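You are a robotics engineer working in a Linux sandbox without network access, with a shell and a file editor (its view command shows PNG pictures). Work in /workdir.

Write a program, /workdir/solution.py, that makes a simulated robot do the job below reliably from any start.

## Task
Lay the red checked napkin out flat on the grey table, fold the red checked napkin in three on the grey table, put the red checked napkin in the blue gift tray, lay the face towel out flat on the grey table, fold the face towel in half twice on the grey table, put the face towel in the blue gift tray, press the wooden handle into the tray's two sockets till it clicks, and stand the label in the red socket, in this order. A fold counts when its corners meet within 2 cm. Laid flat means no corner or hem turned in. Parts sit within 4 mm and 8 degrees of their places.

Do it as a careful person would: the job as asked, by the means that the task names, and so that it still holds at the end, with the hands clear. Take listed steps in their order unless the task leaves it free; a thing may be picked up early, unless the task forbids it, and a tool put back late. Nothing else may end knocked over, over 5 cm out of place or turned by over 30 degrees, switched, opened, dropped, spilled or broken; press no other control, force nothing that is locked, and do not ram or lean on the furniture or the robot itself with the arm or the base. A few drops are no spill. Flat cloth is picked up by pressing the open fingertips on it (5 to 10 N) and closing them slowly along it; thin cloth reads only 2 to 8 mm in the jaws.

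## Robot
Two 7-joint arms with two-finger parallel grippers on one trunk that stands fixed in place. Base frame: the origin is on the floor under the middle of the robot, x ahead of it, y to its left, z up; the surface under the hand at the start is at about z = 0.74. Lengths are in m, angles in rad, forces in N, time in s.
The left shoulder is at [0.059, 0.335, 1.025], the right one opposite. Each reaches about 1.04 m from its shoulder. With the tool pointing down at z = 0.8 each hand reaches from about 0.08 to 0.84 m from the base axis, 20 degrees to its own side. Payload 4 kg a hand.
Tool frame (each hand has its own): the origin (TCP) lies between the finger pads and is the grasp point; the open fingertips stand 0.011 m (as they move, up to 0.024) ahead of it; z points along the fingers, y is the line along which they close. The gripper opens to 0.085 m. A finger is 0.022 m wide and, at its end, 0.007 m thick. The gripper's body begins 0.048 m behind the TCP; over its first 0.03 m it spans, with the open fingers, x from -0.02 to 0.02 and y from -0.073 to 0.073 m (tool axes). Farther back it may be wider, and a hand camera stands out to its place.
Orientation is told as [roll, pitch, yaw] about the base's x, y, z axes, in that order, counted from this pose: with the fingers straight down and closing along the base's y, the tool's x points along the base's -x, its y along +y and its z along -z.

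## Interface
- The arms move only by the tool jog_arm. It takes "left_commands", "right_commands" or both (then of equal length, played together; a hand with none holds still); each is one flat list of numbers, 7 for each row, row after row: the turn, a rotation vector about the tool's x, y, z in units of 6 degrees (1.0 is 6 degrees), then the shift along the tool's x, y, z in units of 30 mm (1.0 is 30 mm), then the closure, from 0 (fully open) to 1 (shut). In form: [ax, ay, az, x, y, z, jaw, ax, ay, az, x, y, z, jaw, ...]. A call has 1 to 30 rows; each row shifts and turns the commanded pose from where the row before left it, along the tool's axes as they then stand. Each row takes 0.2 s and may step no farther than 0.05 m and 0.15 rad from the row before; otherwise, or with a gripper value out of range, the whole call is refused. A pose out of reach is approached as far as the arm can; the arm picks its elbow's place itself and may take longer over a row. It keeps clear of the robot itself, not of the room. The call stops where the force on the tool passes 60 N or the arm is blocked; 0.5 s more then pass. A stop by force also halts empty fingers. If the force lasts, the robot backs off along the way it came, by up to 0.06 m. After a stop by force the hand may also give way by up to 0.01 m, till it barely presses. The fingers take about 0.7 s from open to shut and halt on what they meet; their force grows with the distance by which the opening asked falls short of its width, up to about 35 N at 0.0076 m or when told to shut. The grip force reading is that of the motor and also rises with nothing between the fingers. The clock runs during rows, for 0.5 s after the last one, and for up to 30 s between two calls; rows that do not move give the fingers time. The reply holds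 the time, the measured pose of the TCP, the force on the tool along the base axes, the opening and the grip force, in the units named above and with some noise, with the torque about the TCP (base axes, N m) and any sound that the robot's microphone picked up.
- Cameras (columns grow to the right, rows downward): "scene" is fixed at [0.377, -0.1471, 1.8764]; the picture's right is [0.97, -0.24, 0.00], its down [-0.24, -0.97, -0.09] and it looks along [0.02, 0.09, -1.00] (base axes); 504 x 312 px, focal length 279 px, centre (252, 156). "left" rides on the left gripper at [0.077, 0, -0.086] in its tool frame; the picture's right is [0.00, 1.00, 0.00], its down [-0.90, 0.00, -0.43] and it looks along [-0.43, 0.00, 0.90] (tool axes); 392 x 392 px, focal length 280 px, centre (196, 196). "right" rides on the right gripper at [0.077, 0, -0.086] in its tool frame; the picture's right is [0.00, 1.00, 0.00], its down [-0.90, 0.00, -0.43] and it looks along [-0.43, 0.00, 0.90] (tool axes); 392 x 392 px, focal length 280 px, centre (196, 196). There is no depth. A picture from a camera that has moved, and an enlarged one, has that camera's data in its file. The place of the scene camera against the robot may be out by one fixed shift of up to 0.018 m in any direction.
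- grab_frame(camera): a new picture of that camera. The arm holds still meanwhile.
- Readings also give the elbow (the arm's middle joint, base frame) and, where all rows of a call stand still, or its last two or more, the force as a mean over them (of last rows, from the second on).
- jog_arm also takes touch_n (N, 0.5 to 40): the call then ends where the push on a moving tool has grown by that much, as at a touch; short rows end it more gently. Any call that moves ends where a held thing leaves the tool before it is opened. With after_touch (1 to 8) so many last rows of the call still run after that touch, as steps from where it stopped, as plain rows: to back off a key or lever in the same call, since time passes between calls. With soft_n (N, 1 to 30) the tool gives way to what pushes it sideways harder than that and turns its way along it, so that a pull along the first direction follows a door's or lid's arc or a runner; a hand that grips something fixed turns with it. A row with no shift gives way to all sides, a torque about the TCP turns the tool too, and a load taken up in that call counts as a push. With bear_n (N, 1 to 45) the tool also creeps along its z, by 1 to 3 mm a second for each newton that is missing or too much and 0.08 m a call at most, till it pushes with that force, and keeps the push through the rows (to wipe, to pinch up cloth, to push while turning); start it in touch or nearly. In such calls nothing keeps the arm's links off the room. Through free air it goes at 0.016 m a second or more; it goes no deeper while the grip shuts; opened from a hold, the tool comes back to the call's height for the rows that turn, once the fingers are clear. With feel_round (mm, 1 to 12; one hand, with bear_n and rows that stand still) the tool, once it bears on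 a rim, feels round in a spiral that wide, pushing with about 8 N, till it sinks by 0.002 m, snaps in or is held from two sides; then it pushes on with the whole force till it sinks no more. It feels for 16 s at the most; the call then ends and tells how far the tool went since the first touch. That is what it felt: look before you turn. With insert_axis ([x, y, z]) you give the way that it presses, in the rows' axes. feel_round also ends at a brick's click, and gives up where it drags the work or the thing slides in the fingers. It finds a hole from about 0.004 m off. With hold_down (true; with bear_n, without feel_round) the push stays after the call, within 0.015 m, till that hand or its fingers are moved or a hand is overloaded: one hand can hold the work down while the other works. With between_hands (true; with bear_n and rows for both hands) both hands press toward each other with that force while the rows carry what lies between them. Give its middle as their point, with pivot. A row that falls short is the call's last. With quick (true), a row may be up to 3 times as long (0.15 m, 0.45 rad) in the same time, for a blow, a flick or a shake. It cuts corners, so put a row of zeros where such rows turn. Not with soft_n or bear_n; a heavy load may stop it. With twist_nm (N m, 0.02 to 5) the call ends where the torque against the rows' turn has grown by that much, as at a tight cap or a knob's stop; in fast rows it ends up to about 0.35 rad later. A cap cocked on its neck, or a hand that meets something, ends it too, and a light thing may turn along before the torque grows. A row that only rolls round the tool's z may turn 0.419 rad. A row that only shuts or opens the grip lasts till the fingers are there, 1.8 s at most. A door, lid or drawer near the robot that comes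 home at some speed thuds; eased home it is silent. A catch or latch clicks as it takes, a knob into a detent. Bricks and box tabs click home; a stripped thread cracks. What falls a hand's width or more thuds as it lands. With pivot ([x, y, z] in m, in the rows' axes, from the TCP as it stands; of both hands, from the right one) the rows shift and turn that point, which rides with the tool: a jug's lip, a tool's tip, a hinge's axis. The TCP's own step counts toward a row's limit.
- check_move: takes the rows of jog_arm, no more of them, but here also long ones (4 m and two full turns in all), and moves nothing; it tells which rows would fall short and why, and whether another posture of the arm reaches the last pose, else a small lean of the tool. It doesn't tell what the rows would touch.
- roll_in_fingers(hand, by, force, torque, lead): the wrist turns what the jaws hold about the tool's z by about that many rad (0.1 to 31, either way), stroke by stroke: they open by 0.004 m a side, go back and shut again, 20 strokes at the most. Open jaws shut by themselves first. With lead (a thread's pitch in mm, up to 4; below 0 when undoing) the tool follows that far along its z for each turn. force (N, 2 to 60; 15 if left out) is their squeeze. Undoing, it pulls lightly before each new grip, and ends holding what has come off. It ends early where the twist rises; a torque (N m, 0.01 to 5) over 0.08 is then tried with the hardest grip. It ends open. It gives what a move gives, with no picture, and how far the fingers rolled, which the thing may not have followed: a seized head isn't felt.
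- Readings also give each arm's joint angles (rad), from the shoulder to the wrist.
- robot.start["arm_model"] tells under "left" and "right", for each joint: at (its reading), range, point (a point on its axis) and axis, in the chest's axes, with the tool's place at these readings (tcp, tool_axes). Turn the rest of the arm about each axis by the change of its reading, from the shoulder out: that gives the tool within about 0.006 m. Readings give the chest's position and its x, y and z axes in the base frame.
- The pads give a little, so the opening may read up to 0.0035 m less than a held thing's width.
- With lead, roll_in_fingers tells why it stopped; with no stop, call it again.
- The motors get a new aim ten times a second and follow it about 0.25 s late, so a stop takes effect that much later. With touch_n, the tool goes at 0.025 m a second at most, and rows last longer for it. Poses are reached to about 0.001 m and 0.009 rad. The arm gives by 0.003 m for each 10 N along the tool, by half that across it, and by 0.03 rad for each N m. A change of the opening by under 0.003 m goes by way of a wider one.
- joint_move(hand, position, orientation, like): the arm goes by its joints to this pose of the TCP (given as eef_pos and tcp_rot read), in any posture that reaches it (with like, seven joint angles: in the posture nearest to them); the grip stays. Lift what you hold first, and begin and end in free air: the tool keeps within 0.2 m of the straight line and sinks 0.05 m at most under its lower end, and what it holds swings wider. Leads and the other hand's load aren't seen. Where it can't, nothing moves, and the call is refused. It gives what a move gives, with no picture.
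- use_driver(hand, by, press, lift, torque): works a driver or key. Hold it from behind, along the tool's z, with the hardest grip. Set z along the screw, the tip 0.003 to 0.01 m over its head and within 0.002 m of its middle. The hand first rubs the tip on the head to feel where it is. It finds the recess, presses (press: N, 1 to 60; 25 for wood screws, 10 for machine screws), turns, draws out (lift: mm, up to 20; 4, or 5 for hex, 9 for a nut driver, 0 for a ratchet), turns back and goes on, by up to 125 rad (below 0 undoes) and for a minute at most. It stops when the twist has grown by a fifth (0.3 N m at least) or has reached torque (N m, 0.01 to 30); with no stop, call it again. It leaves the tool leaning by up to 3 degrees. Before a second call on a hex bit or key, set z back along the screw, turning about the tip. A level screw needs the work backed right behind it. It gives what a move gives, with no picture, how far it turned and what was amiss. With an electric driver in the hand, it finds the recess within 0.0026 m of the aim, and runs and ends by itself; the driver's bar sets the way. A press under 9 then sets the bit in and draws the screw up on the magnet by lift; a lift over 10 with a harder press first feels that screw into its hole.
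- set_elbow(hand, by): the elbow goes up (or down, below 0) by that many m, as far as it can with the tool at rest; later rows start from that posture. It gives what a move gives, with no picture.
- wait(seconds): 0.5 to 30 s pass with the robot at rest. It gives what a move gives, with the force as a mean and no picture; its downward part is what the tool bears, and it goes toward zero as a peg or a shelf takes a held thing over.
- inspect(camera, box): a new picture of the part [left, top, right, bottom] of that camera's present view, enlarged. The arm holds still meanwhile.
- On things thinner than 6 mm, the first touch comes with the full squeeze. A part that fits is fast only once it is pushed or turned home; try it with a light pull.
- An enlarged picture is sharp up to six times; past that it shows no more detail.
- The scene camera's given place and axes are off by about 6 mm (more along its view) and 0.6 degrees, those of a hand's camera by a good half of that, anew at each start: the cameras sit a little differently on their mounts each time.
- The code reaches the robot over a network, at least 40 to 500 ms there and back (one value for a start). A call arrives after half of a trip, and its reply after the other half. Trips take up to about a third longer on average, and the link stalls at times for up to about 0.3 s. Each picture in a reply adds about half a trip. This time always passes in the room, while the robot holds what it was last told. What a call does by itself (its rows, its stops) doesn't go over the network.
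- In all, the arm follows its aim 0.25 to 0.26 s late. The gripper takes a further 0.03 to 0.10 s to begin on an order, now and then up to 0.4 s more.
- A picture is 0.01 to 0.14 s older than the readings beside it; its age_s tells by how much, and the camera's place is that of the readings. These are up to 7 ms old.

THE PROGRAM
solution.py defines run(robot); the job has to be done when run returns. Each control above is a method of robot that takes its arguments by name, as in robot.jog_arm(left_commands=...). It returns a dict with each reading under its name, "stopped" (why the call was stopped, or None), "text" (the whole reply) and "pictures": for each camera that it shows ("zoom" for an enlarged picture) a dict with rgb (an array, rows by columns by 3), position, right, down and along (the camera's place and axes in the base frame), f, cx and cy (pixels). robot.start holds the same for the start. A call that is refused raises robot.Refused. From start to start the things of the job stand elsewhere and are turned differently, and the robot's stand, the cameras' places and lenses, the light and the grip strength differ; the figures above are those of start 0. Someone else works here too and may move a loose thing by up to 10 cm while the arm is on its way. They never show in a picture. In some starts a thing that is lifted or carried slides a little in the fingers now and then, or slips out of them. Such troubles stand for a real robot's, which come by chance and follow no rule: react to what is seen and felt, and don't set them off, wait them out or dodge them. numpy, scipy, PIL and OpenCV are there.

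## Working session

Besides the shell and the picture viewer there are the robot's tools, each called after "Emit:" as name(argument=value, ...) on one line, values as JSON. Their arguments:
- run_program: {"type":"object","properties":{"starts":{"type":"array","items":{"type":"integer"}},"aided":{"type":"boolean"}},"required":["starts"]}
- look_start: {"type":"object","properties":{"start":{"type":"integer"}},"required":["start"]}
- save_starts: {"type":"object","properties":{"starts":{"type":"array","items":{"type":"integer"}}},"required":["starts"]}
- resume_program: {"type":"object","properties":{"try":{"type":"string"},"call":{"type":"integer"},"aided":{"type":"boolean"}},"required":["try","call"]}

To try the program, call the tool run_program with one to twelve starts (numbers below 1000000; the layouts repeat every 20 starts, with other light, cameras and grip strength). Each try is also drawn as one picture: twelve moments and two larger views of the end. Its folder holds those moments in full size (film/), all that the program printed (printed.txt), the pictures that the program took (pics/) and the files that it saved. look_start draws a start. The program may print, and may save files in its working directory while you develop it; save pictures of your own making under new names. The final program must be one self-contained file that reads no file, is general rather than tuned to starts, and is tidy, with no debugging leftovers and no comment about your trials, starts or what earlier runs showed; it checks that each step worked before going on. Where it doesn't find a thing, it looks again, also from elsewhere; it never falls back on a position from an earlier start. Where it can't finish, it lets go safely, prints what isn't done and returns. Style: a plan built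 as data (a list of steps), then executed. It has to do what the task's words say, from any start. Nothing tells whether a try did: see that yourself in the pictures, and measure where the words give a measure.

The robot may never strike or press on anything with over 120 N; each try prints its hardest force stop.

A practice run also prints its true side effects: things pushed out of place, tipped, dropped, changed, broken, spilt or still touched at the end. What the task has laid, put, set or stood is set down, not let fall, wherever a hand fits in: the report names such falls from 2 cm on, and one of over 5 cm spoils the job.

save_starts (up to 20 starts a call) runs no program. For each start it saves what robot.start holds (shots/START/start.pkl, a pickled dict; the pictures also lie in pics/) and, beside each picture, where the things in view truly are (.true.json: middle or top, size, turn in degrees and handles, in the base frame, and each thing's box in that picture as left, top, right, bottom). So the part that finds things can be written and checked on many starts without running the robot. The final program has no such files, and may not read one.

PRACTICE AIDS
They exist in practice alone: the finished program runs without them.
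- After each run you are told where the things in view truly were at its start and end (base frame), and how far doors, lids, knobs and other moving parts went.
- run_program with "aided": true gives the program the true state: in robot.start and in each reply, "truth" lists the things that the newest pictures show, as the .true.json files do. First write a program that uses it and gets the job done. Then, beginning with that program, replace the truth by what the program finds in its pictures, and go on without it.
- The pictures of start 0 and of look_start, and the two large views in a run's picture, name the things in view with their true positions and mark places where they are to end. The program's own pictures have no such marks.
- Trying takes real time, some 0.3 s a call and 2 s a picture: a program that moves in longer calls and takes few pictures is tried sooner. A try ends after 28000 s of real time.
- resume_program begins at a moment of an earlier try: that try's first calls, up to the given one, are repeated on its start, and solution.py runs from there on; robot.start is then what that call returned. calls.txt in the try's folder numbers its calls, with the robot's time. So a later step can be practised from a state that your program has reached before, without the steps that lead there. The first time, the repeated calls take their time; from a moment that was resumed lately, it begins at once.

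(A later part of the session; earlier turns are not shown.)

```bash
cd /workdir; cat src/50_cloth.py src/52_spread.py
```

```text
# ------------------------------------------------------------ cloth handling

Pinch = namedtuple("Pinch", "gap margin force tilt")      # margin: from the rim to the outer finger's pad
Cloth = namedtuple("Cloth", "name side thickness pinch mask checked limp")
Grip = namedtuple("Grip", "poses bites pinch")

NAPKIN = Cloth("red checked napkin", 0.263, 0.002, Pinch(0.032, 0.007, 7, 0), napkin_mask, True, True)
TOWEL = Cloth("face towel", 0.277, 0.004, Pinch(0.03, 0.009, 7, 0), towel_mask, False, False)
PRESS = Pinch(0.012, 0.012, 4, 0)
AHEAD, LEFT = np.array([1.0, 0.0]), np.array([0.0, 1.0])
V = dict()


def lean_for(spacing):
    """How far two hands that stand this far apart lean outward, so that their cameras clear each other."""
    return float(np.clip(np.arccos(np.clip((spacing / 2 - 0.01) / 0.13, -1, 1)) - 0.725, 0.0, 0.62))


def side_by_side(middle, z, turn, spacing, twists=(0, 0)):
    """Poses for two hands that lean away from each other; their fingers close along `turn`."""
    poses = {}
    for hand, twist in zip(HANDS, twists):
        lean = lean_for(spacing)
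        pitch, roll = np.arctan(np.tan(lean) * np.cos(twist)), np.arcsin(np.sin(lean) * np.sin(twist))
        poses[hand] = fingertips_at(middle + SIDE[hand] * spacing / 2 * heading(turn + QUARTER), z,
                                    turn + SIDE[hand] * QUARTER + twist, pitch, roll)
    return poses


def spot_of(bite, pinch):
    return bite.at + bite.inward * (pinch.gap / 2 + pinch.margin)


class ClothWork:
    """Finding, pinching, lifting and laying one cloth."""

    def __init__(self, worker, cloth):
        self.worker, self.arms, self.cloth = worker, worker.arms, cloth
        self.lane = -0.125                    # y of the middle of the free stretch of table
        self.at = None
        self.layers = 1

    def outline_in(self, view, low, high):
        m = Map(view, TABLE_Z + self.cloth.thickness * self.layers, (max(low[0], 0.22), min(high[0], 0.86)), (low[1], high[1]))
        mask = self.cloth.mask(m)
        return Outline(m, mask) if mask.sum() * CELL ** 2 > 0.004 else None

    def sighted(self):
        """The cloth's outline, seen whole and enlarged from above the place where it is thought to lie, or None."""
        worker = self.worker
        for z in (1.1, 1.16, 1.2):
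            hand = "left" if self.at[1] > 0.04 else "right"
            worker.go({hand: camera_over(self.at, z)}, {h: FULL_OPENING for h in HANDS})
            view = worker.picture(hand)
            outline = self.outline_in(view, self.at - 0.36, self.at + 0.36)
            if outline is None:
                return None
            self.at = np.clip(outline.middle, (0.34, -0.6), (0.76, 0.42))
            if outline.whole:
                pixels = view.project(np.c_[outline.ring, np.full(len(outline.ring), outline.map.z)])
                low, high = pixels.min(0) - 22, pixels.max(0) + 22
                half = min((high - low).max() / 2, 196)
                middle = np.clip((low + high) / 2, half, 392 - half)
                view = worker.picture(hand, [*(middle - half), *(middle + half)])
                return self.outline_in(view, outline.ring.min(0) - 0.045, outline.ring.max(0) + 0.045) or outline
        return None

    def wipe_hands(self):
        """Draws each open hand low over the table, so that cloth that clings to it comes off."""
        for hand in HANDS:
            spots = [fingertips_at((x, self.lane + dy), TABLE_Z + z, SIDE[hand] * 1.2, pitch) for x, dy, z, pitch in
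                     ((0.4, 0, 0.25, 0), (0.42, 0, 0.03, 0), (0.5, 0.06, 0.03, 0.4), (0.56, -0.06, 0.03, -0.4), (0.62, 0, 0.03, 0), (0.6, 0, 0.25, 0))]
            self.worker.go({hand: spots}, {hand: FULL_OPENING})

    def look(self):
        """Finds the cloth where it was left, or else anywhere on the table."""
        self.worker.relax()
        places = [self.at, (0.5, self.lane), (0.52, 0.22), (0.5, -0.42)]
        for attempt, place in enumerate(places * 2):
            if attempt == len(places):
                self.wipe_hands()
            self.at = np.array(place)
            outline = self.sighted()
            if outline is not None:
                log('area', outline.area, 'len', np.array([e.length for e in outline.edges()]), 'fault', np.array([e.fault for e in outline.edges()]), 'mid', outline.middle, outline.whole)
                true_corners(self, outline)
                return outline
        raise StepFailed("the %s is nowhere to be seen" % self.cloth.name)

    # Choosing how the hands stand.

    def pinch_poses(self, hand, bite, yaw, pinch):
        """The poses with this yaw, upright ones first, in which the hand can pinch the rim here."""
        reach, spot = self.arms.reach[hand], spot_of(bite, pinch)
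        if spot[0] - pinch.gap / 2 < TABLE_X[0] + 0.008:
            return []
        z = TABLE_Z + self.cloth.thickness * (0 if pinch.tilt else self.layers)
        roll = pinch.tilt * np.sign(heading(yaw + QUARTER) @ bite.inward)
        poses = [fingertips_at(spot, z, yaw, pitch, roll, pinch.gap) for pitch in (0, 0.15, -0.15, 0.3, -0.3, 0.45, -0.45, 0.6, -0.6)]
        return [p for p in poses if reach.can_wind(p) and max(reach.shortfall(p), reach.shortfall(shifted(p, dz=0.05))) <= 0
                and clearance(p, pinch.gap, self.worker.blocks.values()) > 0.004]

    def all_pinch_poses(self, hand, bite, pinch):
        yaws = [nearest_turn(bearing(bite.inward) + way * QUARTER, SIDE[hand] * 2.2) for way in (1, -1)]
        return [p for yaw in yaws for p in self.pinch_poses(hand, bite, yaw, pinch)]

    def one_hand_grip(self, bite, pinch, hands=HANDS):
        """The easiest hand and pose to pinch the rim here with fingers that close across it, or None."""
        options = [(3 * abs(p[4]) + 0.15 * abs(p[3]) - SIDE[h] * (p[1] + 0.1) * 3, Grip({h: p}, {h: bite}, pinch))
                   for h in hands for p in self.all_pinch_poses(h, bite, pinch)]
        return min(options, key=lambda o: o[0])[1] if options else None

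    def steady_grip(self, bites, pinch, travel, turn=0.0):
        """The easiest poses for two hands to pinch the rim at these places, then go this far and turn this much, or None."""
        options = []
        for order in (bites, bites[::-1]):
            across = order[0].at - order[1].at
            if abs(nearest_turn(bearing(across) - QUARTER, 0)) > 1.95:
                continue
            choices = [[p for p in self.all_pinch_poses(h, b, pinch) if self.arms.reach[h].can_wind(p + [*travel, 0, turn, 0, 0])]
                       for h, b in zip(HANDS, order)]
            for p, q in itertools.product(*choices):
                short = sum(max(0, self.arms.reach[h].shortfall(shifted(r, *travel, 0.03))) for h, r in zip(HANDS, (p, q)))
                cost = abs(p[4]) + abs(q[4]) + 0.12 * (abs(p[3]) + abs(q[3])) + 8 * short + 0.2 * unit(across)[0]
                options.append((cost, Grip(dict(left=p, right=q), dict(zip(HANDS, order)), pinch)))
        return next((g for _, g in sorted(options, key=lambda o: o[0]) if hands_apart(*g.poses.values(), pinch.gap) > 0.015), None)

    def lifting_grip(self, bites, pinch):
        """The easiest poses for two hands to pinch the rim at these places and bring it side by side, or None."""
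        options = []
        for order, way in itertools.product((bites, bites[::-1]), (1, -1)):
            turn = nearest_turn(bearing(spot_of(order[0], pinch) - spot_of(order[1], pinch)) - QUARTER, 0)
            askew = [nearest_turn(bearing(-way * b.inward) - turn, 0) for b in order]
            if abs(turn) > 1.95 or np.abs(askew).sum() > 3.3:
                continue
            choices = [self.pinch_poses(h, b, turn + SIDE[h] * QUARTER + a, pinch) for h, b, a in zip(HANDS, order, askew)]
            for p, q in sorted(itertools.product(*choices), key=lambda pq: pq[0][4] ** 2 + pq[1][4] ** 2):
                if hands_apart(p, q, pinch.gap) > 0.015:
                    cost = abs(p[4]) + abs(q[4]) + 0.3 * abs(turn) + np.abs(askew).sum()
                    options.append((cost, Grip(dict(left=p, right=q), dict(zip(HANDS, order)), pinch)))
                    break
        return min(options, key=lambda o: o[0])[1] if options else None

    # Taking hold and letting go.

    def holding(self, hand):
        return self.arms.gap[hand] < 0.001 and self.arms.opening(hand) > 0.0006

    def holders(self):
        return [h for h in HANDS if self.holding(h)]

    def press_on(self, poses, pinch):
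        """Sets the open fingertips down from just above and presses them on the cloth."""
        self.arms.move({h: shifted(p, dz=-0.002) for h, p in poses.items()}, speed=0.02, touch_n=4)
        self.arms.hold({h: pinch.gap for h in poses}, 3, bear_n=pinch.force)
        state(self.arms, 'touch', list(poses))

    def come_over(self, grip):
        return self.worker.go({h: [shifted(p, dz=max(CARRY_Z - p[2], 0.1)), shifted(p, dz=0.012)] for h, p in grip.poses.items()},
                              {h: grip.pinch.gap for h in grip.poses})

    def work_fingers(self, grip, hands, gap, **options):
        """Opens or shuts the fingers while the inner ones stand still."""
        arms, tracks, gaps = self.arms, {}, {}
        for hand in hands:
            side = np.sign(heading(grip.poses[hand][3] + QUARTER) @ grip.bites[hand].inward)
            gaps[hand] = np.linspace(arms.gap[hand], gap, 5)[1:]
            tracks[hand] = [shifted(arms.aim[hand], *(side * heading(arms.aim[hand][3] + QUARTER) * (arms.gap[hand] - g) / 2)) for g in gaps[hand]]
        arms.play(tracks, gaps, **options)

    def take(self, grip, tries=3, thickness=0.0006):
        """Pinches the cloth and tells whether every hand holds this much of it."""
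        arms, pinch, poses = self.arms, grip.pinch, grip.poses
        if not self.come_over(grip):
            return False
        for attempt in range(tries):
            log('pinch', tuple(pinch), attempt)
            self.press_on(poses, pinch)
            self.work_fingers(grip, poses, 0, bear_n=pinch.force)
            state(arms, 'shut', list(poses))
            arms.move({h: shifted(arms.aim[h], *(grip.bites[h].inward * 0.003), 0.012) for h in poses}, speed=0.04)
            state(arms, 'lifted', list(poses))
            poses = {h: shifted(p, *(grip.bites[h].inward * 0.004 * (pinch.margin < 0.02))) for h, p in poses.items() if arms.opening(h) < thickness}
            if not poses or attempt == tries - 1:
                break
            partly = [h for h in poses if self.holding(h)]
            if partly:
                arms.move({h: shifted(arms.aim[h], *(grip.bites[h].inward * -0.003), -0.011) for h in partly}, speed=0.04)
                self.press_open(grip, partly)
            pinch = pinch._replace(gap=pinch.gap + 0.004)
            arms.move({h: shifted(p, dz=0.012) for h, p in poses.items()}, {h: pinch.gap for h in poses})
        return not poses

    def let_go(self, hands):
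        """Opens the fingers, rises and opens them fully, so that nothing clings to them."""
        arms = self.arms
        arms.hold({h: max(0.04, arms.gap[h]) for h in hands})
        arms.move({h: shifted(arms.aim[h], dz=max(0.0, 0.93 - arms.aim[h][2])) for h in hands})
        arms.hold({h: FULL_OPENING for h in hands})

    def press_open(self, grip, hands):
        """Undoes the pinch: the fingertips press on the cloth again and spread it."""
        self.arms.hold({h: 0 for h in hands}, 3, bear_n=3)
        self.work_fingers(grip, hands, grip.pinch.gap, bear_n=3)
        self.arms.move({h: shifted(self.arms.aim[h], dz=0.02) for h in hands})


Lay = namedtuple("Lay", "trail tip trust")    # where a laid cloth trails; the tip it was held by, and if that is a corner


class Spreading(ClothWork):
    """Turns a heap into a flat square, by taking it up at the best corners and hems that show and drawing it out."""

    def __init__(self, worker, cloth):
        super().__init__(worker, cloth)
        self.chance = np.random.default_rng(0)

    def shake(self, hands, way):
        self.arms.play({h: [shifted(self.arms.aim[h], *(way * d)) for d in (0.05, -0.05, 0.05, -0.05, 0.05, 0, 0, 0)] for h in hands}, quick=True)

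    def settle(self, hands):
        self.arms.hold({h: 0 for h in hands}, 4)

    def lay_by_tip(self, hand, yaw, trust):
        """Lets the cloth hang from this hand and draws it along the table."""
        arms, x, y = self.arms, 0.45, self.lane - 0.16
        here = arms.aim[hand]
        length = self.cloth.side * 1.41 - 0.045
        start = fingertips_at((x, y), TABLE_Z + length + 0.02, yaw)
        arms.move({hand: [shifted(here, dz=np.clip(start[2] - here[2], 0, 0.15)),
                          np.r_[here[:2] * 0.7 + start[:2] * 0.3, start[2] + 0.03, here[3] * 0.7 + yaw * 0.3, 0, 0],
                          shifted(start, dz=0.03)]}, speed=0.2)
        state(arms, 'hang', [hand])
        if self.holding(hand) and self.cloth.limp and V['tipshake']:
            self.shake([hand], AHEAD)
        if self.holding(hand):
            self.settle([hand])
            arms.move({hand: [start] + [fingertips_at((x, y + length * np.sin(t)), TABLE_Z + 0.012 + (length + 0.008) * (1 - t / QUARTER), yaw)
                                        for t in np.linspace(0, QUARTER, 6)[1:]]}, speed=0.14)
        self.at = np.array([x, self.lane + 0.02])
        trust *= self.holding(hand)
        self.let_go([hand])
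        return Lay(-LEFT, np.array([x, y + length + 0.02]), trust)

    def carry(self, stations, **options):
        poses = [side_by_side(np.array(s[0]), *s[1:]) for s in stations]
        return self.arms.move({h: [p[h] for p in poses] for h in HANDS}, **options)

    def spacing(self):
        return np.linalg.norm(tips_of(self.arms.measured("left")) - tips_of(self.arms.measured("right")))

    def lay_by_hem(self, grip, whole_hem):
        """Lifts the cloth by two points of its rim, pulls it taut and draws it out over the table."""
        arms, side = self.arms, self.cloth.side
        left, right = (tips_of(arms.aim[h])[:2] for h in HANDS)
        middle, spacing = (left + right) / 2, np.linalg.norm(left - right)
        turn = nearest_turn(bearing(left - right) - QUARTER, 0)
        twists = np.array([arms.aim[h][3] - turn - SIDE[h] * QUARTER for h in HANDS])
        way = -np.sign(heading(turn + twists[0]) @ grip.bites["left"].inward)
        start, end = (0.34, 0.65) if way > 0 else (0.68, 0.36 if whole_hem else 0.385)
        centre, top = np.array([0.49, self.lane]), TABLE_Z + side + 0.06
        self.carry([(middle + (centre - middle) * t * t, TABLE_Z + 0.1 + (top - TABLE_Z - 0.1) * min(1, 1.5 * t),
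                     turn * (1 - t), spacing, twists * (1 - t)) for t in np.linspace(0, 1, 7)], speed=0.18)
        if not whole_hem and len(self.holders()) == 2:
            self.carry([(centre, top, 0, s) for s in np.linspace(spacing, side * 1.04, 5)[1:]], speed=0.025, touch_n=3)
            log('stretched', spacing, self.spacing())
            spacing = self.spacing() - 0.008
            if spacing > side * 0.98:
                arms.hold({"right": 0.06})
            else:
                self.carry([(centre, top, 0, spacing)])
        state(arms, 'hang')
        if len(self.holders()) == 2 and self.cloth.limp and V['hemshake']:
            self.shake(HANDS, AHEAD)
        if len(self.holders()) == 2:
            self.carry([((start, self.lane), top, 0, spacing)], speed=0.15)
            self.settle(HANDS)
        if len(self.holders()) == 2:
            path = [(start + (end - start) * np.sin(t), 0.02 + (side - 0.02) * (1 - t / QUARTER)) for t in np.linspace(0, QUARTER, 6)]
            self.carry([((x, self.lane), TABLE_Z + z, 0, spacing) for x, z in path + [(end, self.cloth.thickness + 0.005)]], speed=0.13)
            state(arms, 'down')
        held = self.holders()
        if len(held) == 1 and arms.aim[held[0]][2] > TABLE_Z + 0.06:
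            arms.move({other(held[0]): self.worker.parked(other(held[0]))}, {other(held[0]): FULL_OPENING})
            return self.lay_by_tip(held[0], 0.0, 0.6)
        self.at = np.array([0.5, self.lane])
        if len(held) == 2:
            self.press_open(grip, HANDS)
        self.let_go(HANDS)
        return Lay(-way * AHEAD, None, 0.0)

    def choices(self, outline, lay):
        """Ways to take the cloth up: (worth, bites, whether they hold a whole hem, trust that the first is a corner)."""
        side = self.cloth.side

        def hem(corner, k, length):
            inward = left_of(corner.ways[k]) * (1, -1)[k]
            return outline.along_checks(corner.at, corner.ways[k], max(length, 0.02), inward) if self.cloth.checked else 0.85

        def deep(corner):
            return Bite(corner.at + corner.inward * 0.012, corner.inward)

        corners, found, trust = outline.corners, [], {}
        spread = np.clip((outline.area / side ** 2 - 0.3) / 0.3, 0, 1)
        held = min(corners, key=lambda c: np.linalg.norm(c.at - lay.tip)) if lay and lay.trust and corners else None
        for c in corners:
            lag = (outline.ring @ lay.trail).max() - c.at @ lay.trail if lay else 0.1
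            trust[c] = c.squareness * np.sqrt(hem(c, 0, min(c.lengths[0], 0.045)) * hem(c, 1, min(c.lengths[1], 0.045)))
            trust[c] = max(trust[c], 0.1, 0.35 * (lag < 0.01 and lay.tip is not None))
            worth = 0.05 + 0.25 * trust[c] + 0.04 * (outline.middle - c.at) @ c.inward / side
            if c is held and np.linalg.norm(c.at - lay.tip) < 0.04:
                trust[c] = max(trust[c], 0.85 * lay.trust)
                worth = 0.03 + 0.2 * trust[c]
            found.append((worth * (1 - 0.8 * spread), [deep(c)], False, trust[c]))
        for c in corners:
            for k, (run, length) in enumerate(zip(c.runs, c.lengths)):
                if 0.11 < length < side + 0.02:
                    way = unit(run[-1] - c.at)
                    inward = left_of(way) * (1, -1)[k]
                    partner = max([trust[d] for d in corners if np.linalg.norm(d.at - run[-1]) < 0.02], default=0)
                    share = min(length / side, 1)
                    worth = np.sqrt(trust[c] * hem(c, k, length)) * (0.05 + 0.65 * share + 0.5 * partner * share ** 4)
                    found.append((worth, [Bite(c.at + way * d, inward) for d in (0.016, length - 0.016)], share > 0.96, trust[c]))
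        for c, d in itertools.combinations(corners, 2):
            span = np.linalg.norm(c.at - d.at) / side
            if 0.45 < span < 1.03:
                found.append(((0.45 + 0.4 * span) * trust[c] * trust[d], [deep(c), deep(d)], False, trust[c]))
        return [f for f in found if len(f[1]) == 1 or outline.area > 0.26 * side ** 2]

    def best_grip(self, outline, lay):
        """The most promising choice that the hands can reach. A little chance keeps it from repeating a vain one."""
        def rank(choice):
            across = abs(unit(choice[1][0].at - choice[1][-1].at) @ AHEAD)
            return -choice[0] * (1 - 0.25 * across ** 2) * self.chance.uniform(0.85, 1.15)

        for worth, bites, whole_hem, trust in sorted(self.choices(outline, lay), key=rank):
            grip = self.lifting_grip(bites, self.cloth.pinch) if len(bites) == 2 else self.one_hand_grip(bites[0], self.cloth.pinch)
            if grip is not None:
                log('choice', worth, [np.round(b.at, 3).tolist() for b in bites], whole_hem, trust)
                draw(outline, [b.at + b.inward * d for b in bites for d in (0, 0.02)], 'o')
                return grip, whole_hem, trust
        raise StepFailed("no hand can reach the rim of the " + self.cloth.name)

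    def take_up_and_lay(self, outline, lay):
        """One round of unfolding."""
        grip, whole_hem, trust = self.best_grip(outline, lay)
        if not self.take(grip):
            self.let_go(grip.poses)
            return None
        if len(grip.poses) == 2:
            return self.lay_by_hem(grip, whole_hem)
        (hand, p), = grip.poses.items()
        yaw = 0.0 if heading(p[3] + QUARTER) @ grip.bites[hand].inward < 0 else np.pi
        if lay and lay.tip is not None and np.linalg.norm(lay.tip - p[:2]) < 0.07:
            yaw = self.chance.uniform(0.6, 2.6)
        return self.lay_by_tip(hand, SIDE[hand] * max(yaw, 0.3 * (hand == "right")), trust)

    def slide(self, edge):
        """Draws the cloth over the table by fingertips pressed on one hem, which pulls out pleats and sets it square."""
        arms, outward = self.arms, -np.sign(edge.inward[0])
        goal = np.array([0.685 if outward > 0 else 0.335, self.lane])
        grip = self.steady_grip(edge.bites(0.025), PRESS, goal - edge.middle)
        draw(self._o, [edge.middle], 'o')
        if grip is None or not self.come_over(grip):
            return
        self.press_on(grip.poses, PRESS)
        ends = {h: goal + SIDE[h] * LEFT * (edge.length / 2 - 0.023) for h in HANDS}
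        arms.move({h: shifted(arms.aim[h], *(spot_of(Bite(ends[h], -outward * AHEAD), PRESS) - spot_of(b, PRESS)))
                   for h, b in grip.bites.items()}, speed=0.05, bear_n=PRESS.force)
        state(arms, 'slid')
        arms.move({h: shifted(arms.aim[h], dz=0.12) for h in HANDS})
        self.at = self.at + goal - edge.middle

    def is_flat(self, outline):
        side = self.cloth.side
        return outline.area > 0.97 * side ** 2 and all(abs(e.length - side) < 0.01 and e.fault < 0.0085 for e in outline.edges())

    def is_in_lane(self, outline):
        return abs(outline.edge(AHEAD).inward[1]) < 0.2 and abs(outline.middle[1] - self.lane) < 0.035 and 0.46 < outline.middle[0] < 0.56

    def spread(self, rounds=40):
        """Goes on until the cloth lies flat and square in the lane, and tells its outline."""
        lay, slid, self.layers = None, False, 1
        for _ in range(rounds):
            outline = self._o = self.look()
            flat = self.is_flat(outline)
            if flat and self.is_in_lane(outline):
                draw(outline, [], 'o')
                return outline
            if self.arms.reading['time'] > V['limit']: break
            trail = lay.trail if lay and lay.tip is None else AHEAD * np.sign(0.51 - outline.middle[0]) if flat else None
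            if not slid and trail is not None and outline.area > 0.8 * self.cloth.side ** 2 and abs(outline.edge(trail).inward[1]) < 0.5:
                self.slide(outline.edge(trail))
                slid = True
            else:
                lay, slid = self.take_up_and_lay(outline, lay), False
        raise StepFailed("the %s does not come to lie flat" % self.cloth.name)
```

```bash
cd /workdir; cat src/54_fold.py src/90_dev.py; cat old/body_021.py
```

```text
RIDGE = 0.018                                 # how high a pinch stands up between the fingers
HEM_SCOOP = Pinch(0.045, -0.006, 8, 0.13)     # the outer finger stands on the table and sweeps up all the layers
STRIP_SCOOP = Pinch(0.045, -0.006, 8, 0.08)
SQUARE_SCOOP = Pinch(0.05, -0.008, 8, 0.25)
TRAY_FLOOR = 0.743


class Folding(Spreading):
    """Folds a flat cloth and brings it into the tray."""

    def take_or_leave(self, grip, thickness=0.0006):
        """Pinches the cloth with this grip; failing that, leaves it as it lay."""
        if grip is None:
            return False
        log('fold', tuple(grip.pinch), np.round(list(grip.poses.values()), 2).tolist())
        if self.take(grip, thickness=thickness):
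            return True
        if self.holders():
            self.press_open(grip, self.holders())
        self.let_go(grip.poses)
        return False

    def glide(self, grip, lines, path, speed=0.08):
        """Goes through (way, height) along each hand's line (start, direction); tells whether the cloth is still held."""
        self.arms.move({h: [fingertips_at(start + way * s, TABLE_Z + z, *grip.poses[h][3:5]) for s, z in path]
                        for h, (start, way) in lines.items()}, speed=speed)
        return len(self.holders()) == 2

    def lines_across(self, outline, edge, grip, shear=0.0):
        """For each hand, the line from its place on this edge to the matching place on the opposite one."""
        lines = {}
        for hand, bite in grip.bites.items():
            start, end = (min((b.at for b in e.bites(0.0155)), key=lambda at: abs((at - bite.at) @ edge.way))
                          for e in (edge, outline.edge(edge.inward)))
            lines[hand] = start, (end + shear * LEFT - start) / self.cloth.side
        return lines

    def release(self, hands, outward, sweep):
        """Opens the fingers, and lets the inner one tip the standing fold outward."""
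        arms = self.arms
        arms.hold({h: 0.02 if sweep else 0.05 for h in hands})
        if sweep:
            arms.move({h: shifted(arms.aim[h], *(outward * sweep)) for h in hands}, speed=0.05)
        arms.move({h: shifted(arms.aim[h], dz=0.14) for h in hands})

    def fold_in_half(self, outline, edge, pinch, thickness, beyond, shear):
        side, level = self.cloth.side, self.cloth.thickness * self.layers * 2
        grip = self.steady_grip(edge.bites(0.014), pinch, edge.inward * (side - 2 * (pinch.margin + pinch.gap)))
        if not self.take_or_leave(grip, thickness):
            return False
        radius = side / 2 - pinch.margin - pinch.gap
        self.glide(grip, self.lines_across(outline, edge, grip, shear),
                   [(side / 2 + beyond - radius * np.cos(t), level + max(0.004, 0.7 * radius * np.sin(t))) for t in np.linspace(0, np.pi, 9)[1:]])
        state(self.arms, 'down')
        self.release(HANDS, edge.inward, 0)
        self.layers *= 2
        self.at = outline.middle + edge.inward * side / 4
        return True

    def hem_below(self, hand, start, way):
        """How far along this line the cloth on the table begins, seen from the hand that holds its upper part."""
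        here = tips_of(self.arms.aim[hand])[:2]
        m = Map(self.worker.picture(hand), TABLE_Z + 0.002, (here[0] - 0.13, here[0] + 0.13), (here[1] - 0.13, here[1] + 0.13))
        points = m.place(np.argwhere(self.cloth.mask(m))) - start
        aside = np.abs(points @ left_of(unit(way)))
        firsts = [(points[np.abs(aside - d) < 0.001] @ way).min(initial=1.0) / (way @ way) for d in np.arange(0.016, 0.06, 0.002)]
        return float(np.percentile(firsts, 35))

    def fold_in_three(self, outline):
        """Lifts the cloth at a third of its length, lays the long part out and folds back over it with the short part tucked in."""
        third, edge = self.cloth.side / 3, outline.edge(AHEAD)
        grip = self.steady_grip(edge.bites(0.014), Pinch(2 * RIDGE, third - RIDGE, 7, 0), edge.inward * 0.07)
        if not self.take_or_leave(grip):
            return False
        lines, drop = self.lines_across(outline, edge, grip), third - RIDGE
        first = edge.middle[0] - 0.535
        if self.glide(grip, lines, [(third + RIDGE, 0.06), (first, third + drop + 0.014)], 0.1):
            self.settle(HANDS)
            self.glide(grip, lines, [(first + 0.004, third + drop + 0.004), (first + third + 0.016, drop), (first + 0.045, 0.052)], 0.06)
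        if len(self.holders()) == 2:
            hems = {h: self.hem_below(h, *lines[h]) for h in HANDS}
            log('# hems', np.array(list(hems.values())) - first)
            lines = {h: (start + way * np.clip(hems[h], first - 0.03, first + 0.02), way) for h, (start, way) in lines.items()}
            self.glide(grip, lines, [(RIDGE + 0.012, 0.03), (RIDGE + V['meet'], 3 * self.cloth.thickness + 0.003)], 0.06)
        state(self.arms, 'down')
        self.release(HANDS, -edge.inward, V['sweep'])
        self.layers = 3
        self.at = edge.middle + edge.inward * (first + third / 2)
        return True

    def strip_into_tray(self, outline, tray):
        """Lets the strip hang from both hands by its closed edge, turns it to run along the tray and lays it across the floor."""
        arms, edge = self.arms, outline.edge(-AHEAD)
        turn = nearest_turn(tray.angle - bearing(edge.way), QUARTER, np.pi)
        grip = self.steady_grip(edge.bites(0.02), STRIP_SCOOP, np.array([0.0, -0.15]), turn + 0.3)
        if not self.take_or_leave(grip, 0.004):
            return False
        tips = {h: tips_of(arms.aim[h])[:2] for h in HANDS}
        middle, half = (tips["left"] + tips["right"]) / 2, (tips["left"] - tips["right"]) / 2
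        drop, outward = self.cloth.side / 3 - 0.036, -heading(tray.angle + QUARTER)
        touch, high = tray.at(-0.015, 0.05), tray.top + drop + 0.04
        stations = [(middle + edge.inward * 0.03, 0, TABLE_Z + drop + 0.01), (middle + edge.inward * 0.03, 0, high)]
        stations += [(middle + (touch - middle) * t ** 2, t, high) for t in np.linspace(0, 1, 7)[1:]]
        stations += [(touch, 1, TRAY_FLOOR + drop + 0.025), (touch + outward * (drop + 0.012), 1, TRAY_FLOOR + 0.022),
                     (touch + outward * (drop + 0.02), 1, TRAY_FLOOR + 0.011)]
        paths = {}
        for hand in HANDS:
            paths[hand] = []
            for centre, t, z in stations:
                xy = centre + SIDE[hand] * (np.linalg.norm(half) - 0.001) * heading(bearing(half) + turn * t)
                paths[hand].append(self.worker.reaching(hand, xy, z, arms.aim[hand][3] + turn * t, arms.aim[hand][4] * (1 - t)))
        arms.move({h: p[:-2] for h, p in paths.items()}, speed=0.12, spin=0.45)
        state(arms, 'hang')
        self.settle(HANDS)
        arms.move({h: p[-2:] for h, p in paths.items()}, speed=0.06)
        state(arms, 'down')
        self.release(HANDS, outward, V['traysweep'])
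        arms.move({"left": [shifted(arms.aim["left"], 0, 0.2, 0.06)], "right": [shifted(arms.aim["right"], dz=0.1)]})
        self.at = tray.middle
        return True

    def square_into_tray(self, outline, tray):
        """Lets the folded cloth hang by its last crease and lays it along the tray."""
        arms, hand, edge = self.arms, "right", outline.edge(LEFT)
        grip = self.one_hand_grip(Bite(edge.middle, edge.inward), SQUARE_SCOOP._replace(tilt=V['tilt']), [hand])
        if not self.take_or_leave(grip, 0.008):
            return False
        here = arms.aim[hand]
        drop = self.cloth.side / 2 - grip.pinch.gap - grip.pinch.margin
        way = -np.sign(heading(here[3] + QUARTER) @ edge.inward)
        yaw, floor = tray.angle - QUARTER, TRAY_FLOOR + 0.008
        start, touch = tips_of(here)[:2], -way * (self.cloth.side / 4 + 0.005)
        path = [fingertips_at(start + edge.inward * drop * (1 - np.cos(t)) * 0.7, TABLE_Z + 0.02 + drop * np.sin(t), here[3]) for t in (0.5, 1, 1.57)]
        path += [shifted(path[-1], dz=0.075), fingertips_at(tray.at(touch), TABLE_Z + drop + 0.095, yaw),
                 fingertips_at(tray.at(touch), floor + drop + 0.03, yaw)]
        arms.move({hand: path}, speed=0.12, spin=0.6)
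        self.settle([hand])
        level = floor + 4 * self.cloth.thickness
        arms.move({hand: [fingertips_at(tray.at(touch + way * (drop + 0.015) * np.sin(t)), level + (floor + drop + 0.03 - level) * (1 - t / QUARTER), yaw)
                          for t in np.linspace(0, QUARTER, 6)[1:]]}, speed=0.07)
        state(arms, 'down', [hand])
        self.work_fingers(grip, [hand], grip.pinch.gap)
        arms.move({hand: shifted(arms.aim[hand], dz=0.15)})
        self.at = tray.middle
        return True

# ---- development helpers
import pickle, time
_T0 = time.time()
def log(*a):
    with open('log.txt', 'a') as f:
        print('%5.0f' % (time.time() - _T0), *[np.round(x, 4).tolist() if isinstance(x, (np.ndarray, float)) else x for x in a], file=f)
def state(A, tag='', hands=HANDS):
    r = A.reading
    for h in hands:
        e = A.measured(h) - A.aim[h]
        log(tag, h, 't', r['time'], 'p', np.round(A.measured(h), 3), 'err', np.round(e * 1000, 1), 'F', r[h + '_ft_force'], 'open', r[h + '_opening'], 'q', np.round(r[h + '_joint angles'], 1), (r['stopped'] or '')[:40], ' '.join(l[:200] for l in r['text'].split('\n') if 'out of reach' in l and l.startswith(h)))
def truth(r, name):
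    t = r.get('truth') or []
    if isinstance(t, dict): t = t['things']
    return [x for x in t if x['name'] == name]
def snap(A, cam, name=None, box=None):
    r = A.note(A.robot.grab_frame(camera=cam) if box is None else A.robot.inspect(camera=cam, box=box))
    p = r['pictures'][cam if box is None else 'zoom']
    if name: pickle.dump((p, {k: v for k, v in r.items() if k != 'pictures'}), open(name + '.pkl', 'wb'))
    return p
LAYOUTS={0: [0.485, 0.245, 1.071, 0.433, -0.154, 1.101], 1: [0.44, 0.134, 1.06, 0.422, -0.183, 1.065], 2: [0.439, 0.138, 1.091, 0.48, -0.256, 1.003], 3: [0.517, 0.169, 1.043, 0.438, -0.141, 1.051], 4: [0.485, 0.246, 1.078, 0.5, -0.212, 1.016], 5: [0.437, 0.143, 1.089, 0.508, -0.193, 1.023], 6: [0.439, 0.137, 1.061, 0.417, -0.194, 1.072], 7: [0.407, 0.213, 1.084, 0.509, -0.19, 1.044], 8: [0.486, 0.243, 1.037, 0.498, -0.218, 1.026], 9: [0.51, 0.185, 1.012, 0.409, -0.21, 1.083], 10: [0.43, 0.163, 1.068, 0.429, -0.166, 1.098], 11: [0.498, 0.218, 1.06, 0.481, -0.253, 1.054], 12: [0.499, 0.214, 0.995, 0.478, -0.259, 1.062], 13: [0.411, 0.207, 1.095, 0.478, -0.259, 1.012], 14: [0.482, 0.252, 0.995, 0.49, -0.236, 1.042], 15: [0.509, 0.19, 1.032, 0.477, -0.261, 1.008], 16: [0.483, 0.25, 1.05, 0.416, -0.195, 1.099], 17: [0.518, 0.164, 1.019, 0.42, -0.187, 1.096], 18: [0.505, 0.201, 1.028, 0.506, -0.198, 1.006], 19: [0.419, 0.189, 1.071, 0.429, -0.167, 1.071]}
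def which(robot):
    v=np.array(robot.start['left_eef_pos']+robot.start['right_eef_pos'])
    return min(LAYOUTS,key=lambda i:np.linalg.norm(v-LAYOUTS[i]))
_N = [0]
def keep_view(view, reading):
    _N[0] += 1
    import copy
    v = dict(view.__dict__); v['rgb'] = v['rgb'].astype(np.uint8)
    pickle.dump((v, {k: x for k, x in reading.items() if k != 'pictures'}), open('v%03d.pkl' % _N[0], 'wb'))
def load_view(f):
    v, r = pickle.load(open(f, 'rb')); o = View.__new__(View); o.__dict__.update(v); o.rgb = o.rgb.astype(np.float32); return o, r
def draw(o, extra=(), name=None):
    m = o.map; im = np.clip(m.rgb, 0, 255).astype(np.uint8).copy()
    c = lambda p: tuple(int(round(v)) for v in m.cell(p)[::-1])
    for p in o.ring[::4]: cv2.circle(im, c(p), 0, (0, 0, 0))
    for k in o.corners:
        col = (0, 160, 0) if k.squareness > 0.5 else (255, 0, 255)
        if k.squareness > 0.3:
            for r in k.runs: cv2.line(im, c(k.at), c(r[-1]), (0, 0, 255), 1)
        cv2.circle(im, c(k.at), 4, col, 1); cv2.putText(im, '%d' % (k.squareness * 100), c(k.at - k.inward * 0.014 + [0.004, -0.008]), 0, 0.4, col, 1)
    for p in extra: cv2.circle(im, c(p), 3, (0, 255, 255), -1)
    if name: cv2.imwrite('%s_%03d.png' % (name, _N[0]), im[..., ::-1])
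    return im

def cached_calibration(W):
    import os
    C = pickle.load(open('/workdir/calib.pkl', 'rb')) if os.path.exists('/workdir/calib.pkl') else {}
    for k, (p, e) in C.items():
        if np.allclose(p, W.robot.start['pictures']['scene']['position'], atol=2e-4):
            W.mount = dict(left=e[0], right=e[1]); log('cached', k); return
    for h in HANDS: W.calibrate(h)
def guarded(f):
    def run(robot):
        try: f(robot)
        except Exception:
            import traceback; t = traceback.format_exc(); log(t); print('CRASH', t.strip().split('\n')[-1][:100])
    return run
def variant():
    import fcntl, json
    with open('/workdir/queue.txt', 'r+') as f:
        fcntl.flock(f, fcntl.LOCK_EX); ls = f.read().strip().split('\n'); f.seek(0); f.truncate(); f.write('\n'.join(ls[1:] or ls))
    v = eval('dict(%s)' % ls[0]); log('variant', v); V.update(v); return v
def resumed(robot, k):
    log('keys', list(robot.start))
    s0 = pickle.load(open('/workdir/shots/%d/start.pkl' % (k % 20), 'rb'))
    for key in s0:
        if key not in robot.start: robot.start[key] = s0[key]
    W = Worker(robot); e = pickle.load(open('/workdir/calib.pkl', 'rb'))[k][1]; W.mount = dict(left=e[0], right=e[1])
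    W.blocks = {'t': Block((0.492, -0.415), 0, 0.37, 0.246, 0.797), 'h': Block((0.76, -0.11), QUARTER, 0.313, 0.05, 0.89)}
    return W

def true_corners(F,o=None,tag='true'):
    t=truth(F.arms.reading,F.cloth.name)
    if not t: return
    C=np.array(t[0]['corners']); out=[]
    if o is not None and o.area>0.8*F.cloth.side**2:
        for p in C:
            e=min(o.edges(),key=lambda e:np.linalg.norm(e.ends[0]-p[:2])); d=p[:2]-e.ends[0]
            out.append('(%.0f %.0f z%.0f)'%(d@e.way*1e3,d@e.inward*1e3,p[2]*1e3-740))
    elif o is not None and F.layers>1:
        e=[o.edge(w) for w in (AHEAD,-AHEAD,LEFT,-LEFT)]
        for p in C: out.append('(%s z%.0f)'%(' '.join('%.0f'%((p[:2]-k.middle)@k.inward*1e3) for k in e),p[2]*1e3-740))
    log(tag,*out,C.tolist(),'top',t[0]['top_z'])
def set_blocks(W,r):
    for t in r['truth']['things'] if isinstance(r['truth'],dict) else r['truth']:
        if t['name'] in ('trimmings holder','tray handle','label','gift tray','woven caddy'):
            W.blocks[t['name']]=Block(t['centre'],np.radians(t['yaw']),t['size'][0],t['size'][1],t['foot_top_z'][1])
def push_holder(W):
    A=W.arms
    H=truth(W.robot.start,'trimmings holder')[0]; c=np.array(H['centre'][:2]); a=np.radians(H['yaw'])+QUARTER
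    goal=np.array([0.765,-0.11])
    at=lambda c,a,back,z=0.747: fingertips_at(c-heading(a)*(0.031+back),z,a,-0.5,0,FULL_OPENING)
    W.go({'right':[at(c,a,0.02,0.98),at(c,a,0.02)]})
    goal[1]=c[1]+np.clip(goal[1]-c[1],-0.3*(goal[0]-c[0]),0.3*(goal[0]-c[0]))
    A.move({'right':[at(c,a,0),at(goal,0,0)]},speed=0.06,spin=0.2); state(A,'pushed',['right'])
    A.move({'right':[at(goal,0,0.03),at(goal,0,0.08,0.95)]})
    W.blocks['woven caddy']=Block((0.84,0.39),QUARTER,0.22,0.12,0.85); set_blocks(W,W.robot.start)
    W.blocks['trimmings holder']=Block(goal,QUARTER,0.313,0.05,0.765); W.blocks['tray handle']=Block(goal,QUARTER,0.313,0.014,0.892); W.blocks.pop('label')
def seen(F):
    o=F.look(); draw(o,[],'o'); return o
def oblique(F,xy,outward,hand,yaw,tag,r=0.05,z=0.75,d=0.22,h=0.2):
    W=F.worker; t=np.r_[xy,z]
    W.go({hand:camera_at(t+np.r_[unit(outward)*d,h],t,yaw)},{hand:FULL_OPENING})
    W.close_up(hand,t,r); log('#'+tag,_N[0])
def napkin(W,F,tray,k):
    rng=np.random.default_rng(k); base=F.take_up_and_lay
    def rnd(o,lay):
        V['tipshake'],V['hemshake']=rng.integers(0,2,2); log('#sh%d%d'%(V['tipshake'],V['hemshake'])); return base(o,lay)
    F.take_up_and_lay=rnd
    o=F.spread()
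    if not F.fold_in_three(o): return log('#nofold')
    o=seen(F); oblique(F,o.edge(LEFT).middle,LEFT,'left',0.5,'end',0.06)
    if not F.strip_into_tray(o,tray): return log('#nocarry')
    o=seen(F); oblique(F,o.edge(-AHEAD).middle,-AHEAD,'right',-1.57,'tray',0.06,d=0.1,h=0.25)
    return True
def towel(W,F,tray,k,beyond):
    o=F.spread()
    way=AHEAD
    if not F.fold_in_half(o,o.edge(way),TOWEL.pinch,0.0006,-0.002,-0.0075): return log('#nofold1')
    o=seen(F); log('#b',beyond)
    if not F.fold_in_half(o,o.edge(LEFT),HEM_SCOOP,0.0055,beyond,0): return log('#nofold2')
    o=seen(F); e=o.edge(-LEFT); c=min(e.ends,key=lambda p:p@way)
    oblique(F,c,-LEFT-0.4*way,'right',-0.3,'stack',0.04)
    if not F.square_into_tray(o,tray): return log('#nocarry')
    o=seen(F)
    for s in (1,-1): oblique(F,o.edge(s*AHEAD).middle,s*AHEAD,'right',-1.57,'tray',0.08,0.76,d=0.16,h=0.22)
    return True
@guarded
def run(robot):
    W=Worker(robot); A=W.arms; k=which(robot)
    cached_calibration(W); push_holder(W)
    tray=Block((0.5,-0.415),0,0.36,0.2,0.797); W.blocks['gift tray']=tray; W.blocks['sockets']=Block((0.5,-0.415),0,0.02,0.246,0.792)
    V.update(limit=470,meet=(-0.002,0.003)[k%2],sweep=0.025,traysweep=0.025,tilt=0.25,tipshake=0,hemshake=0)
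    if k>=4:
        F=Folding(W,NAPKIN); F.at=np.array((0.42,0.22))
        try:
            if not napkin(W,F,tray,k): return
        except StepFailed as e: return log('#'+str(e))
    V['limit']=560
    F=Folding(W,TOWEL); F.at=np.array((0.62,0.22))
    for i in range(4 if k<4 else 1):
        if A.reading['time']>500: break
        try: towel(W,F,tray,k,(-0.008,-0.004)[(k+i)%2])
        except StepFailed as e: return log('#'+str(e))
```

```bash
cd /workdir; ls runs | tail -15; ls runs/021_start4 | head -30; cat summ.py; cat mock.py | head -80
```

```text
021_start11
021_start2
021_start3
021_start4
021_start5
021_start6
021_start7
021_start8
021_start9
022_start10
022_start4
022_start5
022_start6
022_start7
022_start9
calls.txt
film
film.png
log.txt
o_002.png
o_004.png
o_006.png
o_008.png
o_010.png
o_012.png
o_014.png
o_016.png
o_018.png
o_020.png
o_022.png
o_024.png
o_026.png
pics
printed.txt
solution.py
v001.pkl
v002.pkl
v003.pkl
v004.pkl
v005.pkl
v006.pkl
v007.pkl
v008.pkl
v009.pkl
v010.pkl
import sys,re,glob
for d in sorted(glob.glob(f'runs/{sys.argv[1]}_start*'),key=lambda d:int(d.split('start')[1])):
    if sys.argv[2:] and d.split('start')[1] not in sys.argv[2:]: continue
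    out=[]
    for l in open(d+'/log.txt'):
        m=re.match(r'\s*\d+ (lifted|hang|down|probed) (l|r).*open ([0-9.]*)',l)
        if m:
            if m[1] in('lifted','probed') or float(m[3])<0.0007: out.append(m[1][0].replace('l','')+m[2]+'%.0f'%(float(m[3])*1e4))
        elif 'STOP' in l: out.append('SLIP' if 'held thing' in l else 'REACH' if 'out of reach' in l else 'STOP')
        elif ' area ' in l: out.append('A%.0f |'%(float(l.split()[2])*1e4))
        elif ' slid l' in l: out.append('slide')
        elif l[6:].startswith('fold'): out.append('FOLD')
        elif l[6:].startswith('probe '): out.append(l[12:].strip().replace(' ',''))
        elif l[6:].startswith('#'): out.append(l[6:].strip())
    print(d.split('start')[1],' '.join(out))
"""Dry run: replays kinematics only, with stored pictures, to catch coding errors."""
import sys,pickle,numpy as np,os,glob,runpy,json
from scipy.spatial.transform import Rotation as R
class Refused(Exception): pass
D=np.diag([-1.,1,-1])
class Mock:
    Refused=Refused
    def __init__(s,k,views):
        s.start=pickle.load(open(f'/workdir/shots/{k}/start.pkl','rb')); s.r={a:b for a,b in s.start.items() if a!='pictures'}
        T=json.load(open(glob.glob(f'/workdir/shots/{k}/pics/*scene.true.json')[0])); s.start['truth']=s.r['truth']=T
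        s.views=views; s.n=0; s.k=0
    def rep(s,**k): return dict(s.r,stopped=None,text='',pictures={},**k)
    def jog_arm(s,**k):
        for h in ('left','right'):
            if h+'_commands' not in k: continue
            rows=np.reshape(k[h+'_commands'],(-1,7)); assert 0<len(rows)<=30
            p=np.array(s.r[h+'_eef_pos']); M=R.from_euler('xyz',s.r[h+'_tcp_rot']).as_matrix()@D; q=3 if k.get('quick') else 1
            for r in rows:
                assert np.linalg.norm(r[3:6])*.03<=.05*q and np.linalg.norm(r[:3])*.10472<=.15*q and 0<=r[6]<=1,(h,r)
                p=p+M@r[3:6]*.03; M=M@R.from_rotvec(r[:3]*.10472).as_matrix()
            s.r[h+'_eef_pos']=p.tolist(); s.r[h+'_tcp_rot']=R.from_matrix(M@D).as_euler('xyz').tolist(); s.r[h+'_opening']=max(0.009,0.0853*(1-r[6]))
        return s.rep()
    def wait(s,**k): return s.rep()
    def grab_frame(s,camera):
        r=s.rep()
        if camera=='scene': r['pictures']={'scene':s.start['pictures']['scene']}; return r
        s.k+=1; r['pictures']={camera:s.pic()}; return r
    def pic(s):
        v=pickle.load(open(s.views[s.k%len(s.views)],'rb'))[0]
        return dict(rgb=v['rgb'],position=v['eye'],right=v['axes'][:,0],down=v['axes'][:,1],along=v['axes'][:,2],f=v['f'],cx=v['centre'][0]+.5,cy=v['centre'][1]+.5)
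    def inspect(s,camera,box):
        r=s.rep(); r['pictures']={'zoom':s.pic()}; return r
views=[os.path.abspath(f) for f in sys.argv[2:]]
os.makedirs('/tmp/mock',exist_ok=True); os.chdir('/tmp/mock'); [os.remove(f) for f in glob.glob('*')]
G={'__name__':'sol'}; exec(compile(open('/workdir/solution.py').read(),'solution.py','exec'),G)
if os.environ.get('FLAT'): G['Spreading'].is_flat=G['Spreading'].is_in_lane=lambda s,o:True
G['run'](Mock(int(sys.argv[1]),views))
```

```bash
cd /workdir; cat runs/018_start0/solution.py | tail -70; cat shots/0/pics/*scene*.true.json | head -c 5000; ls shots/0 shots/0/pics
```

```text
    return im

def cached_calibration(W):
    import os
    C = pickle.load(open('/workdir/calib.pkl', 'rb')) if os.path.exists('/workdir/calib.pkl') else {}
    for k, (p, e) in C.items():
        if np.allclose(p, W.robot.start['pictures']['scene']['position'], atol=2e-4):
            W.mount = dict(left=e[0], right=e[1]); log('cached', k); return
    for h in HANDS: W.calibrate(h)
def guarded(f):
    def run(robot):
        try: f(robot)
        except Exception:
            import traceback; t = traceback.format_exc(); log(t); print('CRASH', t.strip().split('\n')[-1][:100])
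    return run
def variant():
    import fcntl, json
    with open('/workdir/queue.txt', 'r+') as f:
        fcntl.flock(f, fcntl.LOCK_EX); ls = f.read().strip().split('\n'); f.seek(0); f.truncate(); f.write('\n'.join(ls[1:] or ls))
    v = eval('dict(%s)' % ls[0]); log('variant', v); V.update(v); return v
def resumed(robot, k):
    log('keys', list(robot.start))
    s0 = pickle.load(open('/workdir/shots/%d/start.pkl' % (k % 20), 'rb'))
    for key in s0:
        if key not in robot.start: robot.start[key] = s0[key]
    W = Worker(robot); e = pickle.load(open('/workdir/calib.pkl', 'rb'))[k][1]; W.mount = dict(left=e[0], right=e[1])
    W.blocks = {'t': Block((0.492, -0.415), 0, 0.37, 0.246, 0.797), 'h': Block((0.76, -0.11), QUARTER, 0.313, 0.05, 0.89)}
    return W
def say(A,tag):
    r=A.reading; log(tag,'|',r['text'].replace('\n',' ; ')[:700] if 0 else [l[:250] for l in r['text'].split('\n') if not re.match(r'(left_|right_|chest|time)',l)], r['right_ft_force'], r['right_wrist_torque'], np.round(A.measured('right'),4), r['right_opening'])
import re
def tr(W,n):
    t=truth(W.arms.reading,n); log('truth',n,t and {k:t[0][k] for k in ('centre','yaw','tilt')}); return t and t[0]
def views(W,targets,eyes):
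    for e in eyes:
        W.arms.move({'left':camera_at(np.array(e),np.mean(targets,0),0.0)}); W.picture('left')
        for t in targets: W.close_up('left',t,0.02)
@guarded
def run(robot):
    W=Worker(robot); A=W.arms; k=which(robot); cached_calibration(W)
    H=truth(robot.start,'tray handle')[0]; L=truth(robot.start,'label')[0]
    S=np.array([[0.5,-0.3045,0.792],[0.5,-0.5255,0.792]]); R=np.array([0.3155,-0.415,0.792])
    W.go({'right':camera_over((0.5,-0.415),1.08)}); W.picture('right')
    for s in (S[0],S[1],R):
        A.move({'right':camera_at(s+[0,0,0.2],s,0.0 if s is not R else -QUARTER)}); W.picture('right'); W.close_up('right',s)
    c=np.array(H['centre']); a=np.radians(H['yaw']); n=heading(a+QUARTER)
    for d in ((-0.3,0.2),(0,0.36)):
        A.move({'right':camera_at(np.r_[c[:2]+d[0]*n+0.03*heading(a+np.pi),0.8+d[1]],np.r_[c[:2]+0.03*heading(a+np.pi),0.8],a+QUARTER)}); W.picture('right')
    g=pose(c,0.886,a)
    A.move({'right':[shifted(g,dz=0.06),g]},{'right':0.04}); A.hold({'right':0.02}); A.hold({'right':0},2); say(A,'gripped')
    A.move({'right':shifted(g,dz=0.03)},speed=0.05); say(A,'lifted')
    A.move({'right':[shifted(g,dz=0.1),pose((0.5,-0.415),0.886+0.047+0.06,-QUARTER),pose((0.5,-0.415),0.886+0.047+0.01,-QUARTER)]}); say(A,'hover')
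    views(W,S,[(0.33,-0.17,0.98),(0.46,-0.08,0.98)]); tr(W,'tray handle')
    A.move({'right':shifted(A.aim['right'],dz=-0.02)},speed=0.01,touch_n=2); say(A,'touch')
    for t in S: W.close_up('left',t,0.02)
    tr(W,'tray handle')
    A.hold({'right':0},2,bear_n=20,feel_round=4); say(A,'felt')
    for t in S: W.close_up('left',t,0.02)
    tr(W,'tray handle'); tr(W,'gift tray')
    A.hold({'right':0},10,bear_n=25); say(A,'pressed')
    W.picture('left'); tr(W,'tray handle')
    A.hold({'right':0.04}); A.move({'right':shifted(A.aim['right'],dz=0.08),'left':W.parked('left')})
    c=np.array(L['centre']); a=np.radians(L['yaw']); g=pose(c,0.828,a)
    A.move({'right':[pose((0.5,-0.2),1.03,-QUARTER),shifted(g,dz=0.15),g]},{'right':0.03}); W.picture('right'); A.hold({'right':0.015}); A.hold({'right':0},2); say(A,'gripped')
    A.move({'right':shifted(g,dz=0.03)},speed=0.05); say(A,'lifted'); W.picture('right')
    A.move({'right':[shifted(g,dz=0.15),pose(R,0.98,-QUARTER),pose(R,0.828+0.048+0.01,-QUARTER)]}); say(A,'hover'); W.picture('right'); W.close_up('right',R,0.02)
    views(W,[R],[(0.3,-0.12,0.96),(0.42,-0.17,0.96)]); tr(W,'label')
    A.move({'right':shifted(A.aim['right'],dz=-0.02)},speed=0.01,touch_n=2); say(A,'touch'); W.close_up('right',R,0.02)
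    A.hold({'right':0},2,bear_n=8,feel_round=4); say(A,'felt'); W.close_up('right',R,0.02); W.close_up('left',R,0.02); tr(W,'label')
    A.hold({'right':0.03}); A.move({'right':shifted(A.aim['right'],dz=0.1)}); W.picture('left'); tr(W,'label')
{"time_s": 0.0, "things": [{"name": "red checked napkin", "centre": [0.412, 0.218, 0.767], "corners": [[0.465, 0.173, 0.745], [0.479, 0.267, 0.779], [0.362, 0.267, 0.744], [0.366, 0.149, 0.744]], "top_z": 0.809, "box": [222, 77, 256, 114]}, {"name": "grey table", "top": [0.605, -0.1, 0.74], "size": [1.28, 0.65], "yaw": -90.0}, {"name": "blue gift tray", "top": [0.5, -0.415, 0.743], "size": [0.182, 0.34], "yaw": -90.0}, {"name": "face towel", "centre": [0.636, 0.221, 0.76], "corners": [[0.738, 0.332, 0.757], [0.635, 0.331, 0.746], [0.535, 0.151, 0.753], [0.718, 0.106, 0.743]], "top_z": 0.801, "box": [268, 51, 317, 107]}, {"name": "label", "centre": [0.584, 0.062, 0.79], "size": [0.05, 0.005, 0.09], "yaw": -76.0, "tilt": 2, "foot_top_z": [0.744, 0.836], "box": [285, 112, 293, 125]}, {"name": "tray handle", "centre": [0.62, -0.093, 0.819], "size": [0.235, 0.007, 0.147], "yaw": -76.0, "tilt": 3, "foot_top_z": [0.745, 0.892], "box": [291, 128, 323, 182]}, {"name": "woven table mat", "centre": [0.394, 0.215, 0.741], "size": [0.19, 0.19, 0.003], "yaw": -89.0, "tilt": 0, "foot_top_z": [0.74, 0.743], "box": [206, 72, 261, 126]}, {"name": "woven table mat", "centre": [0.631, 0.247, 0.741], "size": [0.19, 0.19, 0.003], "yaw": -86.0, "tilt": 0, "foot_top_z": [0.74, 0.743], "box": [259, 56, 284, 100]}, {"name": "trimmings holder", "centre": [0.617, -0.069, 0.752], "size": [0.313, 0.05, 0.024], "yaw": -76.0, "tilt": 0, "foot_top_z": [0.74, 0.764], "box": [278, 114, 327, 187]}, {"name": "gift tray", "centre": [0.492, -0.415, 0.769], "size": [0.246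, 0.37, 0.058], "yaw": -90.0, "tilt": 0, "foot_top_z": [0.74, 0.797], "box": [249, 207, 349, 281]}]}shots/0:
pics
start.pkl

shots/0/pics:
000_left.json
000_left.png
000_left.true.json
000_right.json
000_right.png
000_right.true.json
000_scene.json
000_scene.png
000_scene.true.json
```

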